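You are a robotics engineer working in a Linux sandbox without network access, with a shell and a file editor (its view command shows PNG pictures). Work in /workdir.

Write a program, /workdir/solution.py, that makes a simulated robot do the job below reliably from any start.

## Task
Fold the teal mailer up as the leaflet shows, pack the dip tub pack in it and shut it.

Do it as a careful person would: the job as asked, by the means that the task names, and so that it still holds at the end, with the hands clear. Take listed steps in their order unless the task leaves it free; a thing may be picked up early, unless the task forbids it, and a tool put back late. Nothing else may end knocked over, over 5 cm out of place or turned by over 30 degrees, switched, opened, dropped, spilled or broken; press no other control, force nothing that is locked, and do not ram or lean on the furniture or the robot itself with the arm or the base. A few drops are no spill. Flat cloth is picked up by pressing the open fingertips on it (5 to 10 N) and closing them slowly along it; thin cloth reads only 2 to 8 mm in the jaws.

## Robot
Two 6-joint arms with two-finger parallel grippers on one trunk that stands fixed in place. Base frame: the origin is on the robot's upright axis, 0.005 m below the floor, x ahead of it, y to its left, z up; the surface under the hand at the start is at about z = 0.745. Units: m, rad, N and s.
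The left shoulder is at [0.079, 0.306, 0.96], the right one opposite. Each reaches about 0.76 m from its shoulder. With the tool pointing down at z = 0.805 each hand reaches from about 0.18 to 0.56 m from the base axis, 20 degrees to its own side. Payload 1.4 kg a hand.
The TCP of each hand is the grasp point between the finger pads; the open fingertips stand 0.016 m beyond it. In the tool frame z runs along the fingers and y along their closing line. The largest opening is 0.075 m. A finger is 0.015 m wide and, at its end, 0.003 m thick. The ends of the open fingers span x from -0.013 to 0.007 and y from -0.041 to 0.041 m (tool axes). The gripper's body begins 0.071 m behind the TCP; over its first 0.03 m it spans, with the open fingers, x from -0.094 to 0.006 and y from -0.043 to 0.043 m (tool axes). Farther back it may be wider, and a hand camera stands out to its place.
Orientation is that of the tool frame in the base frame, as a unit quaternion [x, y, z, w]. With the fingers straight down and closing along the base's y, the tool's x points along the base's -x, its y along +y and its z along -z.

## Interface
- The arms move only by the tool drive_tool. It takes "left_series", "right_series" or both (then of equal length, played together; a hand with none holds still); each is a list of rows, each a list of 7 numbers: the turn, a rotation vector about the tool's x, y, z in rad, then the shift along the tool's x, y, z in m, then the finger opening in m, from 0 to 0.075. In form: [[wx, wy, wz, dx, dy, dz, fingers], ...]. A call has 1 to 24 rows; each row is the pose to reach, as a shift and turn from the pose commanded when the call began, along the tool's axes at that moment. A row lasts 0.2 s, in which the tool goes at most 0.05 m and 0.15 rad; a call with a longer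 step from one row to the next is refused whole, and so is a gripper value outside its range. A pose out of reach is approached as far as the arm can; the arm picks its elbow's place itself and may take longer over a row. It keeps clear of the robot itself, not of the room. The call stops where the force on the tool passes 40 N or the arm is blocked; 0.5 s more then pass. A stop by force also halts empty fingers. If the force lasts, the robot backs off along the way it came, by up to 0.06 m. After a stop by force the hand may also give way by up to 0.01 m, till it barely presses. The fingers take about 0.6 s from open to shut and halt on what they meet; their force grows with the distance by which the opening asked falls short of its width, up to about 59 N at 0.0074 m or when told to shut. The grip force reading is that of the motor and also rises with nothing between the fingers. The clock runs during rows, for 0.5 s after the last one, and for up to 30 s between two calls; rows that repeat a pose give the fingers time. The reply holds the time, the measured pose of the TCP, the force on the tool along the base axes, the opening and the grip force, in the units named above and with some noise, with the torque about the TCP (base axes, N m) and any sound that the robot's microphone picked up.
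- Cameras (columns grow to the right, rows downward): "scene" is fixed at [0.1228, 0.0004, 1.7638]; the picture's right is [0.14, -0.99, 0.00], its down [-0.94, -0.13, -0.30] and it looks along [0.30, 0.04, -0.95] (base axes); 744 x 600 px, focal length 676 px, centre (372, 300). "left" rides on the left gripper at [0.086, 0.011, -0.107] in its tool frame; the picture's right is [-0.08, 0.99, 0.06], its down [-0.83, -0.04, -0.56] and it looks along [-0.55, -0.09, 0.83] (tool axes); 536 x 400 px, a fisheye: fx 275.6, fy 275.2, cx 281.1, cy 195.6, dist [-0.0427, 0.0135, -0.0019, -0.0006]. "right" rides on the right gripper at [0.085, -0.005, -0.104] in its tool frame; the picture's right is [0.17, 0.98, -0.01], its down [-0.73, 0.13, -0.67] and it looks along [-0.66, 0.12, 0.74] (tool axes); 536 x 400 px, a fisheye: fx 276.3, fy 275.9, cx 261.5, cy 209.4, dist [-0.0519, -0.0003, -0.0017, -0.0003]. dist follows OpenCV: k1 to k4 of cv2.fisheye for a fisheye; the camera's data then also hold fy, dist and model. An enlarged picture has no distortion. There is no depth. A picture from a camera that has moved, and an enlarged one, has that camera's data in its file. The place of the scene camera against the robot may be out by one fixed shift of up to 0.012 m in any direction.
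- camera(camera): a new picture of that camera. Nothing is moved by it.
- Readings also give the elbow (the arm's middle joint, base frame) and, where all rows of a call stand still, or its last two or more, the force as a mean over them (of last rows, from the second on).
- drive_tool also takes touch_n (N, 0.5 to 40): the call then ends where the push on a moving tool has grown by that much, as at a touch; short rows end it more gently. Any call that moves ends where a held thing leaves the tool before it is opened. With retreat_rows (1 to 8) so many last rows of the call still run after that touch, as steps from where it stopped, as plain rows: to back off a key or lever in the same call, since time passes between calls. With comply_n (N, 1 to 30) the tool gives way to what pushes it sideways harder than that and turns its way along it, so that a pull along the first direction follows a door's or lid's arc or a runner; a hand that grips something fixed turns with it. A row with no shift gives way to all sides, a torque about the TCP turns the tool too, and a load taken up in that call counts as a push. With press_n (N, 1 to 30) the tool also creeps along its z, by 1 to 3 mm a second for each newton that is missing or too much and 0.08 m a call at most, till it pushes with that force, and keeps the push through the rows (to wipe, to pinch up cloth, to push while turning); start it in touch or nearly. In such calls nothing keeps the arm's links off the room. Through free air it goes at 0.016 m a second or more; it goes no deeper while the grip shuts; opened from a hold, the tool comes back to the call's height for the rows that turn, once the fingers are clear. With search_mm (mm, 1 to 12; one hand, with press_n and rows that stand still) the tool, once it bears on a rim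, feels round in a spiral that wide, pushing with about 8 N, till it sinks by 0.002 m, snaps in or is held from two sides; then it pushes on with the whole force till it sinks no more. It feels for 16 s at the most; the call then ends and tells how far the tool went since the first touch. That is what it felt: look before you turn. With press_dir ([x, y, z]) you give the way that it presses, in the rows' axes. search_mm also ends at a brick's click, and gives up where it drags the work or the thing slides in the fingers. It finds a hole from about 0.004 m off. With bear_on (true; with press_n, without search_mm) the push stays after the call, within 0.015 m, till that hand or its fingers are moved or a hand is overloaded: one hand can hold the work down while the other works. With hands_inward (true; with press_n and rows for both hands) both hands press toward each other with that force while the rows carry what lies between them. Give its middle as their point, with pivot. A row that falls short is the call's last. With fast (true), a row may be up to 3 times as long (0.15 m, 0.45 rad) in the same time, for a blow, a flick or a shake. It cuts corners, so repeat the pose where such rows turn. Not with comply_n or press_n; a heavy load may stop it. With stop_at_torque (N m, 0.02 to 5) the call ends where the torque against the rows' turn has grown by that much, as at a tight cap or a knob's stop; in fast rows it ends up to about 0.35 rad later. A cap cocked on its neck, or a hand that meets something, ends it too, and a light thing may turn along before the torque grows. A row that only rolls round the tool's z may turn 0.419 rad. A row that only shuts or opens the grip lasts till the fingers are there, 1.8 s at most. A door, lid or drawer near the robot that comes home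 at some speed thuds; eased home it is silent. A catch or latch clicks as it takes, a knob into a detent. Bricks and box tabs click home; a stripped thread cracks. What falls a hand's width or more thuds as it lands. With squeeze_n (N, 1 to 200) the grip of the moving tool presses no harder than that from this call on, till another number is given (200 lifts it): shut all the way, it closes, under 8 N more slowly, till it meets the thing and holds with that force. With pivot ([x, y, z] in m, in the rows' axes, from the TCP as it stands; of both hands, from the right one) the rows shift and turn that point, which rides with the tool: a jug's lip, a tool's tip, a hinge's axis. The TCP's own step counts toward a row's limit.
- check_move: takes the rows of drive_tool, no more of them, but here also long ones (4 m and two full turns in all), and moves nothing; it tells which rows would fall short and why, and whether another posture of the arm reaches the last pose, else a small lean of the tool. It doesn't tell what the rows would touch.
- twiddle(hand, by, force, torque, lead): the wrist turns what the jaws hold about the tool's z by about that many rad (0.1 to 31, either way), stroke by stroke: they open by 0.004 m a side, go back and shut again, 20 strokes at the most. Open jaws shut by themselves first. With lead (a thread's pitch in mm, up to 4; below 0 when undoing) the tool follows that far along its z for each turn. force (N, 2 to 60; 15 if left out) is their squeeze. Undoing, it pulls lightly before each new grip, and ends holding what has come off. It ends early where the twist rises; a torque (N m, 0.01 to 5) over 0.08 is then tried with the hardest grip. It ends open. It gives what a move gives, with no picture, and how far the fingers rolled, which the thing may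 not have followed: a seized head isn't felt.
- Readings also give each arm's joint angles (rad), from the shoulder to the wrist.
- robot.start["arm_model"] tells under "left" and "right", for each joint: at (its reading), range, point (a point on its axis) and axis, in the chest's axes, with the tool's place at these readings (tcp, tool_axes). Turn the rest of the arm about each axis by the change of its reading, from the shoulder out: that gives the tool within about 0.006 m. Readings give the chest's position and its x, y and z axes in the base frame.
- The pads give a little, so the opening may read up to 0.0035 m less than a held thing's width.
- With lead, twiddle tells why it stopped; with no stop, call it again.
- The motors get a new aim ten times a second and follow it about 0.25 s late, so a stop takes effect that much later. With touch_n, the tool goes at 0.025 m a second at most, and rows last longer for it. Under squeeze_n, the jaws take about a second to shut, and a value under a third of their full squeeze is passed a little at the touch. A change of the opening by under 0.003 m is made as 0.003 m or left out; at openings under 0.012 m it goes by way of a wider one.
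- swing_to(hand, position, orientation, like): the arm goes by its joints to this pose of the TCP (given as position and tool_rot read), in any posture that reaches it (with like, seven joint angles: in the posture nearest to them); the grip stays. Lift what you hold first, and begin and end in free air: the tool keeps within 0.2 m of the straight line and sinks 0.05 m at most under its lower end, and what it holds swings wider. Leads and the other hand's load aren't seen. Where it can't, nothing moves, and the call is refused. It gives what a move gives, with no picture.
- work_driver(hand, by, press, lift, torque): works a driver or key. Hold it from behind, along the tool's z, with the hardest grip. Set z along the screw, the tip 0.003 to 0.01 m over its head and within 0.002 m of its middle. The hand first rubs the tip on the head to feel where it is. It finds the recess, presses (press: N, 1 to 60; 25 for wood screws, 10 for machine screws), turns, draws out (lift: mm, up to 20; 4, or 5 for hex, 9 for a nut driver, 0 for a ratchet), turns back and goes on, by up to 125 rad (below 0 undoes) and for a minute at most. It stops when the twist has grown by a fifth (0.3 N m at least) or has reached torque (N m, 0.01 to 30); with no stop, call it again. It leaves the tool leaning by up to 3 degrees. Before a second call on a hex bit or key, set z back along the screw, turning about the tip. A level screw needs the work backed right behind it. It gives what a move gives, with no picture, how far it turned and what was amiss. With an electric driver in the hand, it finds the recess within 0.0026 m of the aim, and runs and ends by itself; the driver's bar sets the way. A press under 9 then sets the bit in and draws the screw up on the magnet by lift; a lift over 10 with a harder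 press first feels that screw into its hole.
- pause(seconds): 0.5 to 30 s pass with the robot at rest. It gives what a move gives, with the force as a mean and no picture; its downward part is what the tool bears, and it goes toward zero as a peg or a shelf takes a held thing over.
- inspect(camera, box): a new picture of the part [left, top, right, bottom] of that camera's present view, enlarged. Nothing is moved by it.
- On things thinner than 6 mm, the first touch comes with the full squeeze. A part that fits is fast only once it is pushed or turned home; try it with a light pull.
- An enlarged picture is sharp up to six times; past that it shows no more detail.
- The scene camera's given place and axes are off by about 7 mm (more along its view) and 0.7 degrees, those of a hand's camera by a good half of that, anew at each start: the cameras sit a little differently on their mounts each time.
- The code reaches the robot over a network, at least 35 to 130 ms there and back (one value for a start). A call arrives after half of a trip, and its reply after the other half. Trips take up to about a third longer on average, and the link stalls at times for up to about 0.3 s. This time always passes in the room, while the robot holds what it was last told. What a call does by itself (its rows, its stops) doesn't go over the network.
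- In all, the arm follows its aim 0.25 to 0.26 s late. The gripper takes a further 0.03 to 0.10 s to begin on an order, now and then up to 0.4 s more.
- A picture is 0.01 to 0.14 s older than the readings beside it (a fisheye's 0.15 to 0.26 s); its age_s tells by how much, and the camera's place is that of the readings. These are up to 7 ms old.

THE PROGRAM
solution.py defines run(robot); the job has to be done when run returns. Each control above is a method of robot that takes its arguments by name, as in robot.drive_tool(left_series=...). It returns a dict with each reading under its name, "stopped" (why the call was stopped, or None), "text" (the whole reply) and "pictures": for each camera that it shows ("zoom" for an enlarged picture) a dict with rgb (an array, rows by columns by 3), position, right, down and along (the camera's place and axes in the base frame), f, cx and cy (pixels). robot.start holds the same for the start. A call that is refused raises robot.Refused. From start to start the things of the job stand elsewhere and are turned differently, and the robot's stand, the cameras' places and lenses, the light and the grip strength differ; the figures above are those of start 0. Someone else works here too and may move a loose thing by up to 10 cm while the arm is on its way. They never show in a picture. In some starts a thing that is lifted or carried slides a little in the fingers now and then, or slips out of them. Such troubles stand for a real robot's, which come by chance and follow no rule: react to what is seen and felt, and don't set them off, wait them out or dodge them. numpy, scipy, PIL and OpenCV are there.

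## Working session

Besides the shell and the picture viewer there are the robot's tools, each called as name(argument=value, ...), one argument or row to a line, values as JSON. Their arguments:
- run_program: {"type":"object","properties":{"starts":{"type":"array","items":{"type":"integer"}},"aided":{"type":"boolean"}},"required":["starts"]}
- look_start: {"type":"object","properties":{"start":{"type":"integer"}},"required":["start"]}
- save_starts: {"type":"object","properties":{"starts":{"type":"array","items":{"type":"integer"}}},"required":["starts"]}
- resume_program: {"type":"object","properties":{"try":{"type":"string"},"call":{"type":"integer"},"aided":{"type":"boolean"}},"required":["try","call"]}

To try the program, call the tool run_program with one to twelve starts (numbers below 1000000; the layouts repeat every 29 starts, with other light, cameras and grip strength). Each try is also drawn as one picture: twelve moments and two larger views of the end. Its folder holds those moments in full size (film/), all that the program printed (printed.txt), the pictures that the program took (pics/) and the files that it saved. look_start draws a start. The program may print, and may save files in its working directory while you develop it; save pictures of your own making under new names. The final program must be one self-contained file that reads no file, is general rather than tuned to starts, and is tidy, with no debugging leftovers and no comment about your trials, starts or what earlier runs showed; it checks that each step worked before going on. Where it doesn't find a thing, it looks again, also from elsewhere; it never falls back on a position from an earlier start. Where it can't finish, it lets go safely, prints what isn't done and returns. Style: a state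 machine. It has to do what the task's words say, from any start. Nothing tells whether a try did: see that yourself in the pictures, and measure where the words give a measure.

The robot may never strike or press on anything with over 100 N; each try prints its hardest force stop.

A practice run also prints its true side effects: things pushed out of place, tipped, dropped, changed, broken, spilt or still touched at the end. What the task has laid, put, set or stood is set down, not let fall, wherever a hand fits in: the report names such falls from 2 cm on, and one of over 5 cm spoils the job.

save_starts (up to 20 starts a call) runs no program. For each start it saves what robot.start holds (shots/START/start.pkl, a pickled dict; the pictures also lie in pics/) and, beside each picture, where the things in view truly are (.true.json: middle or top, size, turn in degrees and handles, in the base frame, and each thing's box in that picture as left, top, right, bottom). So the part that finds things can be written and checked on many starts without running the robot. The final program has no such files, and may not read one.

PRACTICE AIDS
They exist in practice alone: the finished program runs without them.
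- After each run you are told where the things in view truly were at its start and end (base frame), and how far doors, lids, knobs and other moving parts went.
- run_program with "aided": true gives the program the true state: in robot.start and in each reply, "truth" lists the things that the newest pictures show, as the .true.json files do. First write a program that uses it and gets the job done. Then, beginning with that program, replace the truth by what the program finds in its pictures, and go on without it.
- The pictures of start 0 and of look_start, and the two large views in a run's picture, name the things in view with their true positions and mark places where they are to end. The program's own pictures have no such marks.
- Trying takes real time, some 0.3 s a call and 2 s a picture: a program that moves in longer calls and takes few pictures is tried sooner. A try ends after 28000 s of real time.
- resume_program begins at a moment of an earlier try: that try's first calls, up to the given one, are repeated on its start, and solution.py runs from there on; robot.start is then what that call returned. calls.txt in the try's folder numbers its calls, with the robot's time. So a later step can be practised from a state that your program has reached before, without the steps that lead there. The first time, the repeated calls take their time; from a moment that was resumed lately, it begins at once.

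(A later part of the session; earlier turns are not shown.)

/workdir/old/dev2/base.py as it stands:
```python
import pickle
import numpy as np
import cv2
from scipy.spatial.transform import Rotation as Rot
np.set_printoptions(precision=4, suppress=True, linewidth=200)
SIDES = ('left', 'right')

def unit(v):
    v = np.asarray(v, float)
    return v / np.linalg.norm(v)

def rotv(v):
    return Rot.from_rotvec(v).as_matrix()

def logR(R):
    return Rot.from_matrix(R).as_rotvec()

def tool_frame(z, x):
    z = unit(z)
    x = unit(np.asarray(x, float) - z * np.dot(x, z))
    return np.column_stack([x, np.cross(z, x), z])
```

```bash
cd /workdir && ls dev runs | head -100
```

```text
dev:
arm.py
base.py
cam.py
dry.py
e13.py
e14.py
e15.py
e16.py
e17.py
exp.py
flatfit.py
kin.py
lib.py
mk.sh
model.py
mont.py
ortho.py
reach.py
steps.py
t1.py
t2.py
t3.py
t4.py
t5.py
t6.py
t7.py
t8.py

runs:
003_start0
004_start3
005_start1
006_start1
006_start23
006_start3
007_start1
008_start1
008_start34
009_start1
010_start1
011_start1
012_start1
013_start1
014_start1
015_start1
016_start1
017_start1
018_start1
019_start1
020_start1
021_start1
022_start1
023_start1
024_start1
025_start1
026_start1
027_start1
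027_start11
027_start24
028_start1
028_start11
028_start24
029_start1
030_start1
031_start1
032_start1
033_start1
034_start1
035_start1
036_start1
037_start1
038_start1
039_start1
040_start1
041_start1
042_start1
043_start1
044_start1
045_start1
046_start1
047_start1
048_start1
049_start1
050_start1
051_start1
052_start1
053_start1
054_start1
055_start1
056_start1
057_start1
058_start1
```

```bash
cd /workdir/dev && cat base.py arm.py cam.py exp.py
```

```text
import pickle
import re
from collections import namedtuple

import cv2
import numpy as np
from scipy.optimize import least_squares
from scipy.spatial.transform import Rotation
np.set_printoptions(precision=2, suppress=True, linewidth=200)

SIDES = ('left', 'right')
OTHER = {'left': 'right', 'right': 'left'}
SIGN = {'left': -1, 'right': 1}
UP = np.array([0.0, 0.0, 1.0])


def vec(*values):
    return np.array(values, float)


def unit(v):
    return np.asarray(v, float) / (np.linalg.norm(v) + 1e-12)


def skew(a):
    return np.array([[0, -a[2], a[1]], [a[2], 0, -a[0]], [-a[1], a[0], 0]])


def exp_rot(v):
    angle = np.linalg.norm(v) + 1e-12
    K = skew(np.asarray(v) / angle)
    return np.eye(3) + np.sin(angle) * K + (1 - np.cos(angle)) * K @ K


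def log_rot(R):
    return Rotation.from_matrix(R).as_rotvec()


def rot_x(degrees):
    return exp_rot([np.radians(degrees), 0, 0])


def rot_y(degrees):
    return exp_rot([0, np.radians(degrees), 0])


def rot_z(degrees):
    return exp_rot([0, 0, np.radians(degrees)])


def tool_axes(z, x):
    z = unit(z)
    x = unit(np.asarray(x, float) - z * np.dot(x, z))
    return np.column_stack([x, np.cross(z, x), z])


def aim(heading, dip, roll=0):
    """A tool that points inward (-x), turned toward +y by heading and down by dip; roll lifts its camera."""
    level = tool_axes([-1, 0, 0], [0, -1, 0])
    return rot_z(-heading) @ rot_y(-dip) @ rot_x(-roll) @ level

TIP = vec(0, 0, 16)
STIFFNESS = vec(80, 80, 80, 10, 10, 10) * 1000
DROOP = vec(0, -2.5, -2.5, 0, -1, -1.5) / 1000
HULL = vec([-94, 20, -60], [-94, -20, -60], [88, 0, -124], [-94, 45, -116], [-94, -45, -116],
           [6, 45, -87], [6, -45, -87], [6, 45, -116], [6, -45, -116], [-44, 0, -186])
OVER_TABLE = vec(12, 12, 40, 12, 12, 12, 12, 12, 12, 47, 47, 47, 47)
SHELF_EDGE = vec(148, 0, 832)
OFF_BODY = vec(*[49] * 9, *[66] * 4, *[80] * 10)
CARRIED_BY = np.vstack([np.ones((len(HULL), 6)), np.tri(6, k=-1)[3:]])
EXACT, IN_PLANE, LOOSE = vec(600, 600, 600), vec(600, 10, 600), vec(10, 10, 10)
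EASY_POSTURE = {'right': vec(0.6, 0.8, 1.3, 0.8, 1.57, 0), 'left': vec(0.6, 0.8, 1.3, 0.8, 1.57, 0)}

Goal = namedtuple('Goal', 'point axes gap force at firm', defaults=(None, None, None, np.zeros(3), None, None))


class Trouble(Exception):
    """A step did not go as planned."""


class Frame:
    """A place to describe motions from. Its axes may be mirrored, so that one description serves both hands."""

    def __init__(self, origin, axes):
        self.origin, self.axes = np.array(origin, float), np.array(axes, float)

    def world(self, point):
        return self.origin + np.asarray(point, float) @ self.axes.T

    def local(self, point):
        return (point - self.origin) @ self.axes

    def __call__(self, point=None, axes=None, gap=None, force=(0, 0, 0), at=None, firm=None):
        if axes is not None:
            axes = tool_axes(self.axes @ axes[:, 2], self.axes @ axes[:, 0])
        if point is not None:
            point = self.world(point)
            at = np.zeros(3) if at is None else at * vec(1, np.sign(np.linalg.det(self.axes)), 1)
        return Goal(point, axes, gap, self.axes @ force, at, firm)


class Arm:
    def __init__(self, start, side):
        model, self.side = start['arm_model'][side], side
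        chest, turn = vec(*start['chest position']) * 1000, np.array(start['chest axes']).T
        joints = {key: np.delete(model[key], 2, 0) for key in ('at', 'range', 'point', 'axis')}
        self.zero = joints['at']
        self.low, self.high = joints['range'].T
        self.low[1] = max(self.low[1], -0.25)
        self.points = joints['point'] * 1000 @ turn.T + chest
        self.axes = np.array([unit(turn @ axis) for axis in joints['axis']])
        self.tool = Rotation.from_matrix(turn @ np.array(model['tool_axes']).T).as_matrix()
        self.tip = turn @ model['tcp'] * 1000 + chest + self.tool @ TIP
        self.offset, self.caution = np.zeros(6), 0

    def chain(self, q):
        R, shift, points, axes = np.eye(3), np.zeros(3), np.zeros((6, 3)), np.zeros((6, 3))
        for i in range(6):
            points[i], axes[i] = R @ self.points[i] + shift, R @ self.axes[i]
            R = R @ exp_rot(self.axes[i] * (q[i] - self.zero[i]))
            shift = points[i] - R @ self.points[i]
        return R @ self.tip + shift, R @ self.tool, points, axes

    def pose(self, q=None):
        return self.chain(self.q + self.offset if q is None else q)[:2]

    def levers(self, q):
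        tip, _, points, axes = self.chain(q)
        return np.cross(axes, tip - points)

    def read(self, reply):
        self.q = np.delete(reply[self.side + '_joint angles'], 2)
        self.gap = reply[self.side + '_grip_width'] * 1000

    def restart(self, command):
        self.command, self.way = command, np.sign(command - self.q)
        self.goal = Goal(*self.pose(), self.gap, np.zeros(3), np.zeros(3), LOOSE)

    def misfit(self, q, goal):
        """How far a posture is from the goal, and how deep in the table, the robot's shelf and the joints' ends."""
        tip, R, points, axes = self.chain(q)
        point = tip + R @ goal.at
        hull = np.vstack([tip + HULL @ R.T, points[3:]])
        moves = np.cross(axes, hull[:, None] - points) * CARRIED_BY[..., None]
        low = np.minimum(hull[:, 2] - self.table - OVER_TABLE, 0)
        aimed = hull + (np.cross(axes, tip - points) @ goal.force / STIFFNESS - self.offset) @ moves
        away = np.vstack([np.maximum(aimed - SHELF_EDGE, 0) * [1, 0, 1], aimed[:len(HULL)] - self.points[1]])
        distance = np.linalg.norm(away, axis=1) + 1e-9
        near = np.minimum(distance - OFF_BODY - self.caution, 0)
        past = q - np.clip(q, self.low + self.offset + 0.09, self.high + self.offset - 0.09)
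        errors = np.r_[3 * (point - goal.point), goal.firm * log_rot(goal.axes.T @ R), low, near, 300 * past]
        half = goal.axes @ exp_rot(errors[3:6] / goal.firm / 2)
        slopes = np.vstack([3 * np.cross(axes, point - points).T, goal.firm[:, None] * (axes @ half).T,
                            moves[..., 2] * (low < 0)[:, None],
                            np.einsum('ijk,ik->ij', np.vstack([moves, moves[:len(HULL)]]), away)
                             * ((near < 0) / distance)[:, None],
                            np.diag(300 * (past != 0))])
        return errors, slopes

    def solve(self, goal, q):
        """The true joint angles that meet a goal best, and what they leave unmet (mm)."""
        errors, slopes = self.misfit(q, goal)
        damping = 30.0
        for _ in range(150):
            step = -np.linalg.solve(slopes.T @ slopes + damping * np.eye(6), slopes.T @ errors)
            if np.abs(step).max() < 1e-4:
                break
            trial = q + step * min(1, 0.3 / np.abs(step).max())
            e, s = self.misfit(trial, goal)
            trial = trial - np.linalg.solve(s.T @ s + 3000 * np.eye(6), s.T @ e)
            e, s = self.misfit(trial, goal)
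            if e @ e < errors @ errors:
                q, errors, slopes, damping = trial, e, s, damping / 3
            else:
                damping = damping * 5 + 30
        return q, np.linalg.norm(errors * np.r_[np.ones(3), goal.firm > 100, np.ones(len(errors) - 6)])

    def slack(self, q):
        return vec(5, 11 + 16 * max(0, np.sin(q[1])), 12, 12, 13, 10) / 1000

    def push(self):
        """The force that the fingertips exert, from how far the joints trail their command."""
        band = self.slack(self.q)
        lag = (self.command - self.q - DROOP) / band - self.way
        return np.linalg.lstsq(self.levers(self.q) / (STIFFNESS * band)[:, None], lag, rcond=None)[0]

    def plan(self, goals, step, by_joints=False):
        """Rows of (joint readings, gap, force) through the goals, and the last goal as it will be met."""
        last, q, rows = self.goal, self.q + self.offset, []
        for goal in goals:
            if goal.axes is not None and goal.firm is None:
                goal = goal._replace(firm=LOOSE)
            goal = wanted = Goal(*[old if new is None else new for old, new in zip(last, goal)])
            begin = q
            end, unmet = self.solve(goal, EASY_POSTURE[self.side] if by_joints else q)
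            if unmet > 6:
                raise Trouble(f'the {self.side} hand cannot reach {goal.point.round()}' + f' {end} {unmet:.0f}')
            goal = goal._replace(axes=self.pose(end)[1])
            note(self, wanted, goal, end)
            turn = log_rot(last.axes.T @ goal.axes)
            swing = np.abs(end - begin)
            count = max(1, np.linalg.norm(goal.point - last.point) / step, np.linalg.norm(turn) / 0.1,
                        np.linalg.norm(goal.force - last.force) / 2.5, abs(goal.gap - last.gap) / 20,
                        by_joints * max(swing[:3].sum() / 0.07, swing.sum() / 0.13))
            for t in np.linspace(0, 1, int(np.ceil(count)) + 1)[1:]:
                between = Goal(*[a + (b - a) * t for a, b in zip(last, goal)])
                between = between._replace(axes=last.axes @ exp_rot(turn * t), firm=np.minimum(last.firm, goal.firm))
                q = begin + (end - begin) * t if by_joints or t == 1 else self.solve(between, q)[0]
                rows.append((q - self.offset, between.gap, between.force))
            last = goal
        return rows, last

    def commands(self, rows):
        """Joint commands that lead the soft, sticking joints along the rows, in steps that the robot accepts."""
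        q, last, way, commands = self.q, self.command, self.way, []
        for row in rows:
            wanted, gap, force = row
            change = wanted - q
            moves = (np.abs(change) > 0.002) | (change * way > 0)
            way, q = np.where(moves, np.sign(change), way), np.where(moves, wanted, q)
            command = wanted + DROOP + way * self.slack(q) + self.levers(wanted) @ force / STIFFNESS
            command = np.clip(command, self.low + 0.01, self.high - 0.01)
            (p0, R0), (p1, R1) = self.pose(last), self.pose(command)
            count = int(max(np.linalg.norm(p1 - p0) / 45, np.linalg.norm(log_rot(R0.T @ R1)) / 0.14)) + 1
            commands += [(last + (command - last) * (i + 1) / count, gap, way, row) for i in range(count)]
            last = command
        return commands

    def series(self, commands):
        """The commands as rows for drive_tool."""
        p0, R0 = self.pose(self.command)
        rows = []
        for q, gap, *_ in commands:
            p, R = self.pose(q)
            shift = R0.T @ (p - R @ TIP - p0) + TIP
            rows.append(np.r_[log_rot(R0.T @ R), shift / 1000, np.clip(gap, 0, 75) / 1000].tolist())
        return rows


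class Hands:
    def __init__(self, robot, start):
        self.robot = robot
        self.arms = {side: Arm(start, side) for side in SIDES}
        self.take(robot.start)
        for arm in self.arms.values():
            arm.restart(arm.q)

    def take(self, reply):
        self.reply = reply
        for arm in self.arms.values():
            arm.read(reply)
        heard(self, reply)

    def series(self, commands, numbers):
        return {side + '_series': self.arms[side].series([rows[min(i, len(rows) - 1)] for i in numbers])
                for side, rows in commands.items()}

    def go(self, goals, step=30, by_joints=False, **options):
        """Move one hand or both through their goals, step mm a row."""
        for caution in (0, 8, 16, 28):
            for side in goals:
                self.arms[side].caution = caution
            plans = {side: self.arms[side].plan(path, step, by_joints) for side, path in goals.items()}
            commands = {side: self.arms[side].commands(rows) for side, (rows, _) in plans.items()}
            count = max(map(len, commands.values())) + 1
            samples = np.linspace(0, count - 1, min(count, 24)).round().astype(int)
            text = self.robot.check_move(**self.series(commands, samples))['text']
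            if 'short' not in text:
                break
            print('  CHECK', caution, text[:6] + text[text.find('('):][:80])
        else:
            raise Trouble('the robot is in its own way')
        while count:
            self.take(self.robot.drive_tool(**self.series(commands, range(min(count, 24))), **options))
            stop = self.reply['stopped']
            done = int(re.search(r'row (\d+)|$', stop)[1] or 24) if stop else 24
            count = max(0, count - done)
            for side, arm in self.arms.items():
                if side in commands:
                    arm.command, _, arm.way, _ = commands[side][:done][-1]
                    commands[side] = commands[side][done:] or commands[side][-1:]
                if stop:
                    arm.command = arm.q
                if stop and side in commands:
                    commands[side] = arm.commands([row for *_, row in commands[side]])
                    count = max(count, len(commands[side]) + 1)
            if stop and 'left the tool' not in stop:
                for arm in self.arms.values():
                    arm.restart(arm.q)
                raise Trouble('a move was ' + stop)
            if stop: print('  STOP', stop[:60])
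        for side, (_, goal) in plans.items():
            self.arms[side].goal = goal

    def move(self, side, *goals, **options):
        self.go({side: goals}, **options)

    def insist(self, side, limit, times=2):
        """Push on toward the goal with up to limit newtons."""
        arm = self.arms[side]
        for _ in range(times):
            force = arm.push()
            self.move(side, Goal(force=force * min(1, limit / np.linalg.norm(force))))

    def settle(self, side):
        """Accept the place where the hand has come to rest as its goal."""
        arm = self.arms[side]
        tip, R = arm.pose()
        arm.goal = arm.goal._replace(point=tip + R @ arm.goal.at)
        return arm.goal.point

    def wait(self, seconds):
        self.take(self.robot.pause(seconds=seconds))

    def park(self, side):
        arm = self.arms[side]
        position, R = vec(200, -500 * SIGN[side], 980), tool_axes(-UP, [-0.6, SIGN[side], 0])
        self.take(self.robot.swing_to(hand=side, position=(position / 1000).tolist(),
                                      orientation=Rotation.from_matrix(R).as_quat().tolist()))
        arm.restart(arm.solve(Goal(position, R, at=-TIP, firm=EXACT), arm.q)[0])


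class Camera:
    def __init__(self, picture):
        self.rgb = picture.get('rgb')
        self.position = vec(*picture['position']) * 1000
        self.axes = Rotation.from_matrix(np.column_stack([picture[k] for k in ('right', 'down', 'along')])).as_matrix()
        self.focal = vec(picture['f'], picture.get('fy', picture['f']))
        self.centre = vec(picture['cx'], picture['cy']) - 0.5
        self.fisheye = np.r_[1, picture['dist']][::-1] if picture.get('model') == 'fisheye' else None

    def bulge(self, angle):
        return np.polyval(self.fisheye, np.minimum(angle, 1.4) ** 2)

    def pixels(self, X):
        """Pixels of points given in the camera's own axes."""
        if self.fisheye is None:
            return X[..., :2] / np.maximum(X[..., 2:], 1e-3) * self.focal + self.centre
        r = np.hypot(X[..., 0], X[..., 1]) + 1e-12
        angle = np.arctan2(r, X[..., 2])
        return X[..., :2] * (angle * self.bulge(angle) / r)[..., None] * self.focal + self.centre

    def rays(self, pixels):
        """Directions of pixels, in the camera's own axes."""
        m = (np.asarray(pixels, float) - self.centre) / self.focal
        r = np.linalg.norm(m, axis=-1) + 1e-12
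        angle = np.arctan(r)
        for _ in range(0 if self.fisheye is None else 12):
            angle = r / self.bulge(angle)
        return np.concatenate([m * (np.sin(angle) / r)[..., None], np.cos(angle)[..., None]], -1)

    def project(self, points):
        return self.pixels((points - self.position) @ self.axes)

    def on_level(self, pixels, z):
        rays = self.rays(pixels) @ self.axes.T
        return self.position + rays * ((z - self.position[2]) / rays[..., 2])[..., None]

import inspect, traceback
MOCK = False
SHORT = {'front wall':'F','back wall':'B','lid':'lid','tuck flap':'flap','left outer wall':'Lo','left wall top':'Lt','left inner wall':'Li','left front ear':'Lfe','left back ear':'Lbe','left lid wing':'Lw',
 'right outer wall':'Ro','right wall top':'Rt','right inner wall':'Ri','right front ear':'Rfe','right back ear':'Rbe','right lid wing':'Rw'}
KNOWN = {0.192: ((192,102.5,53.8), {'left':[-13,-12,16,-7,-17,26],'right':[13,-8,14,-23,24,-31]}),
         0.207: ((207,115,58.3), {'left':[-10,13,-16,25,8,18],'right':[4,16,-21,29,22,-47]}),
         0.202: ((202,110,64.8), {'left':[-18,22,-21,32,2,14],'right':[5,23,-35,51,60,23]})}
TRUTH = {}
def fmt(v, n=0):
    return ('[' + ' '.join(f'{x:.{n}f}' for x in v) + ']').replace('-0 ', '0 ').replace('-0]', '0]')
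def where():
    return next((f'{f.function}: ' + f.code_context[0].strip()[:60] if f.code_context else f'{f.function}:{f.lineno}') for f in inspect.stack()[3:] if f.function not in ('go', 'move', '<lambda>', '<dictcomp>', 'plan'))
NOTED = set()
def note(arm, wanted, goal, q):
    d = np.degrees(log_rot(wanted.axes.T @ goal.axes))
    if MOCK and np.linalg.norm(d) > 8 and (arm.side, where()) not in NOTED:
        NOTED.add((arm.side, where())); print('  dev', arm.side[0], fmt(d), fmt(q, 1), where())
def heard(h, r):
    TRUTH.update({t['name'].replace('teal mailer ', ''): t for t in r.get('truth') or []})
    for k, v in r.items():
        if not k.startswith(('left', 'right', 'chest')) and k not in ('stopped', 'text', 'clock', 'truth', 'pictures', 'arm_model', 'taken') and 'times; it' not in k and 'stop' not in k: print('  >>', k, v)

class Counted:
    def __init__(self, robot): self.r, self.calls, self.start = robot, 0, robot.start
    def __getattr__(self, name):
        if name != 'Refused': self.calls += 1
        return getattr(self.r, name)

class Ex(Hands):
    def __init__(self, robot, state):
        robot = Counted(robot); self.log = []
        if state:
            d, arms, t = pickle.loads(state); self.__dict__.update(d); TRUTH.update(t); robot.calls = self.calls
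        else:
            self.start = {k: robot.start[k] for k in ('arm_model', 'chest axes', 'chest position')}
            self.scene = {k: v for k, v in robot.start['pictures']['scene'].items() if k != 'rgb'}
        Hands.__init__(self, robot, self.start)
        if state:
            for s in SIDES: self.arms[s].__dict__.update(arms[s]); self.arms[s].goal = Goal(*self.arms[s].goal)
        else:
            m = TRUTH['teal mailer']; self.dims, offs = KNOWN[m['size'][0]]; self.z0 = m['centre'][2] * 1000; self.shown = {}; self.turn = 0
            for s, a in self.arms.items(): a.offset = np.array(offs[s]) / 1000; a.table = self.z0 - 1.5; a.restart(a.q)
            self.frame()
    def frame(self, turn=None):
        m = TRUTH['teal mailer']; self.turn = self.turn if turn is None else turn
        self.at(*np.array(m['centre'][:2]) * 1000, m['yaw'] + self.turn)
    def at(self, x, y, yaw):
        self.c, self.yaw = vec(x, y, self.z0), yaw
    def pretend(self, x, y, yaw):
        if MOCK: TRUTH['teal mailer'].update(centre=[x / 1000, y / 1000, self.z0 / 1000], yaw=yaw)
    def F(self, s):
        return Frame(self.c, rot_z(self.yaw) @ np.diag([SIGN[s], 1, 1]))
    def hand(self, s):
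        return self.F(s), (lambda *g, **k: self.move(s, *g, **k))
    def anchor(self, s):
        return self.F(s).local(self.settle(s))
    def ang(self, short):
        return next((t['now'] for n, t in TRUTH.items() if SHORT.get(n) == short), 0)
    def st(self, tag='', sides='', names=''):
        m = TRUTH['teal mailer']; out = f"{tag} "
        for s in SIDES:
            if s[0] not in sides[:1] and sides != 'lr': continue
            a = self.arms[s]; F = self.F(s); tip, R = a.pose(); p = tip + R @ a.goal.at
            out += f"{s[0]}{fmt(F.local(p))} e{fmt((p - a.goal.point) @ F.axes)} F{fmt(a.push() @ F.axes)} " + (f'g{a.gap:.1f} ' if a.gap > .3 else '')
        out += f"m{fmt(self.F('right').local(np.array(m['centre']) * 1000))}{m['yaw']:.0f}" + (f"/{m['tilt']} " if m['tilt'] else ' ')
        for n, t in sorted(TRUTH.items()):
            if 'now' in t and (abs(t['now'] - self.shown.get(n, 0)) > 1.9 or SHORT.get(n) in names.split()):
                self.shown[n] = t['now']; out += f"{SHORT.get(n, n)}={t['now']:.0f} "
        print(out)
    def pic(self, cam, box=None, tag=''):
        r = self.robot.camera(camera=cam) if box is None else self.robot.inspect(camera=cam, box=[int(b) for b in box])
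        pic = r['pictures'][cam if box is None else 'zoom']; heard(self, r)
        self.log.append(dict(tag=tag, cam=cam, pic=pic, truth=dict(TRUTH), q={s: (a.q, a.way, a.gap) for s, a in self.arms.items()}))
    def zoom(self, rad=200, at=(0, 0, 30)):
        scene = Camera(self.scene)
        uv = scene.project(self.F('right').world(at)); d = rad * scene.focal[0] / np.linalg.norm(self.c - scene.position)
        self.pic('scene', np.r_[np.maximum(uv - [d, d * .8], 0), np.minimum(uv + [d, d * .8], [744, 600])])
    def mark(self, name):
        self.calls = self.robot.calls
        d = {k: v for k, v in self.__dict__.items() if k not in ('robot', 'reply', 'log', 'arms')}
        pickle.dump((d, {s: dict(a.__dict__, goal=tuple(a.goal)) for s, a in self.arms.items()}, TRUTH), open(f'mark_{name}.pkl', 'wb'))
        print('MARK', name, self.calls, f"t={self.reply['clock']:.0f}")

def run(robot):
    b = Ex(robot, STATE)
    try:
        main(b, b.dims[0] / 2, b.dims[1] / 2, b.dims[2])
        if MOCK: print('dry ok')
    except Exception as e:
        tb = [f for f in traceback.extract_tb(e.__traceback__) if f.name not in ('go', 'move', 'plan', '<lambda>', '<dictcomp>') and 'solution' in f.filename]
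        print('ERR', repr(e)[:220], tb[-1].name, tb[-1].line[:90]); b.st('err', 'lr')
    if not MOCK: pickle.dump(b.log, open('log.pkl', 'wb'))
```

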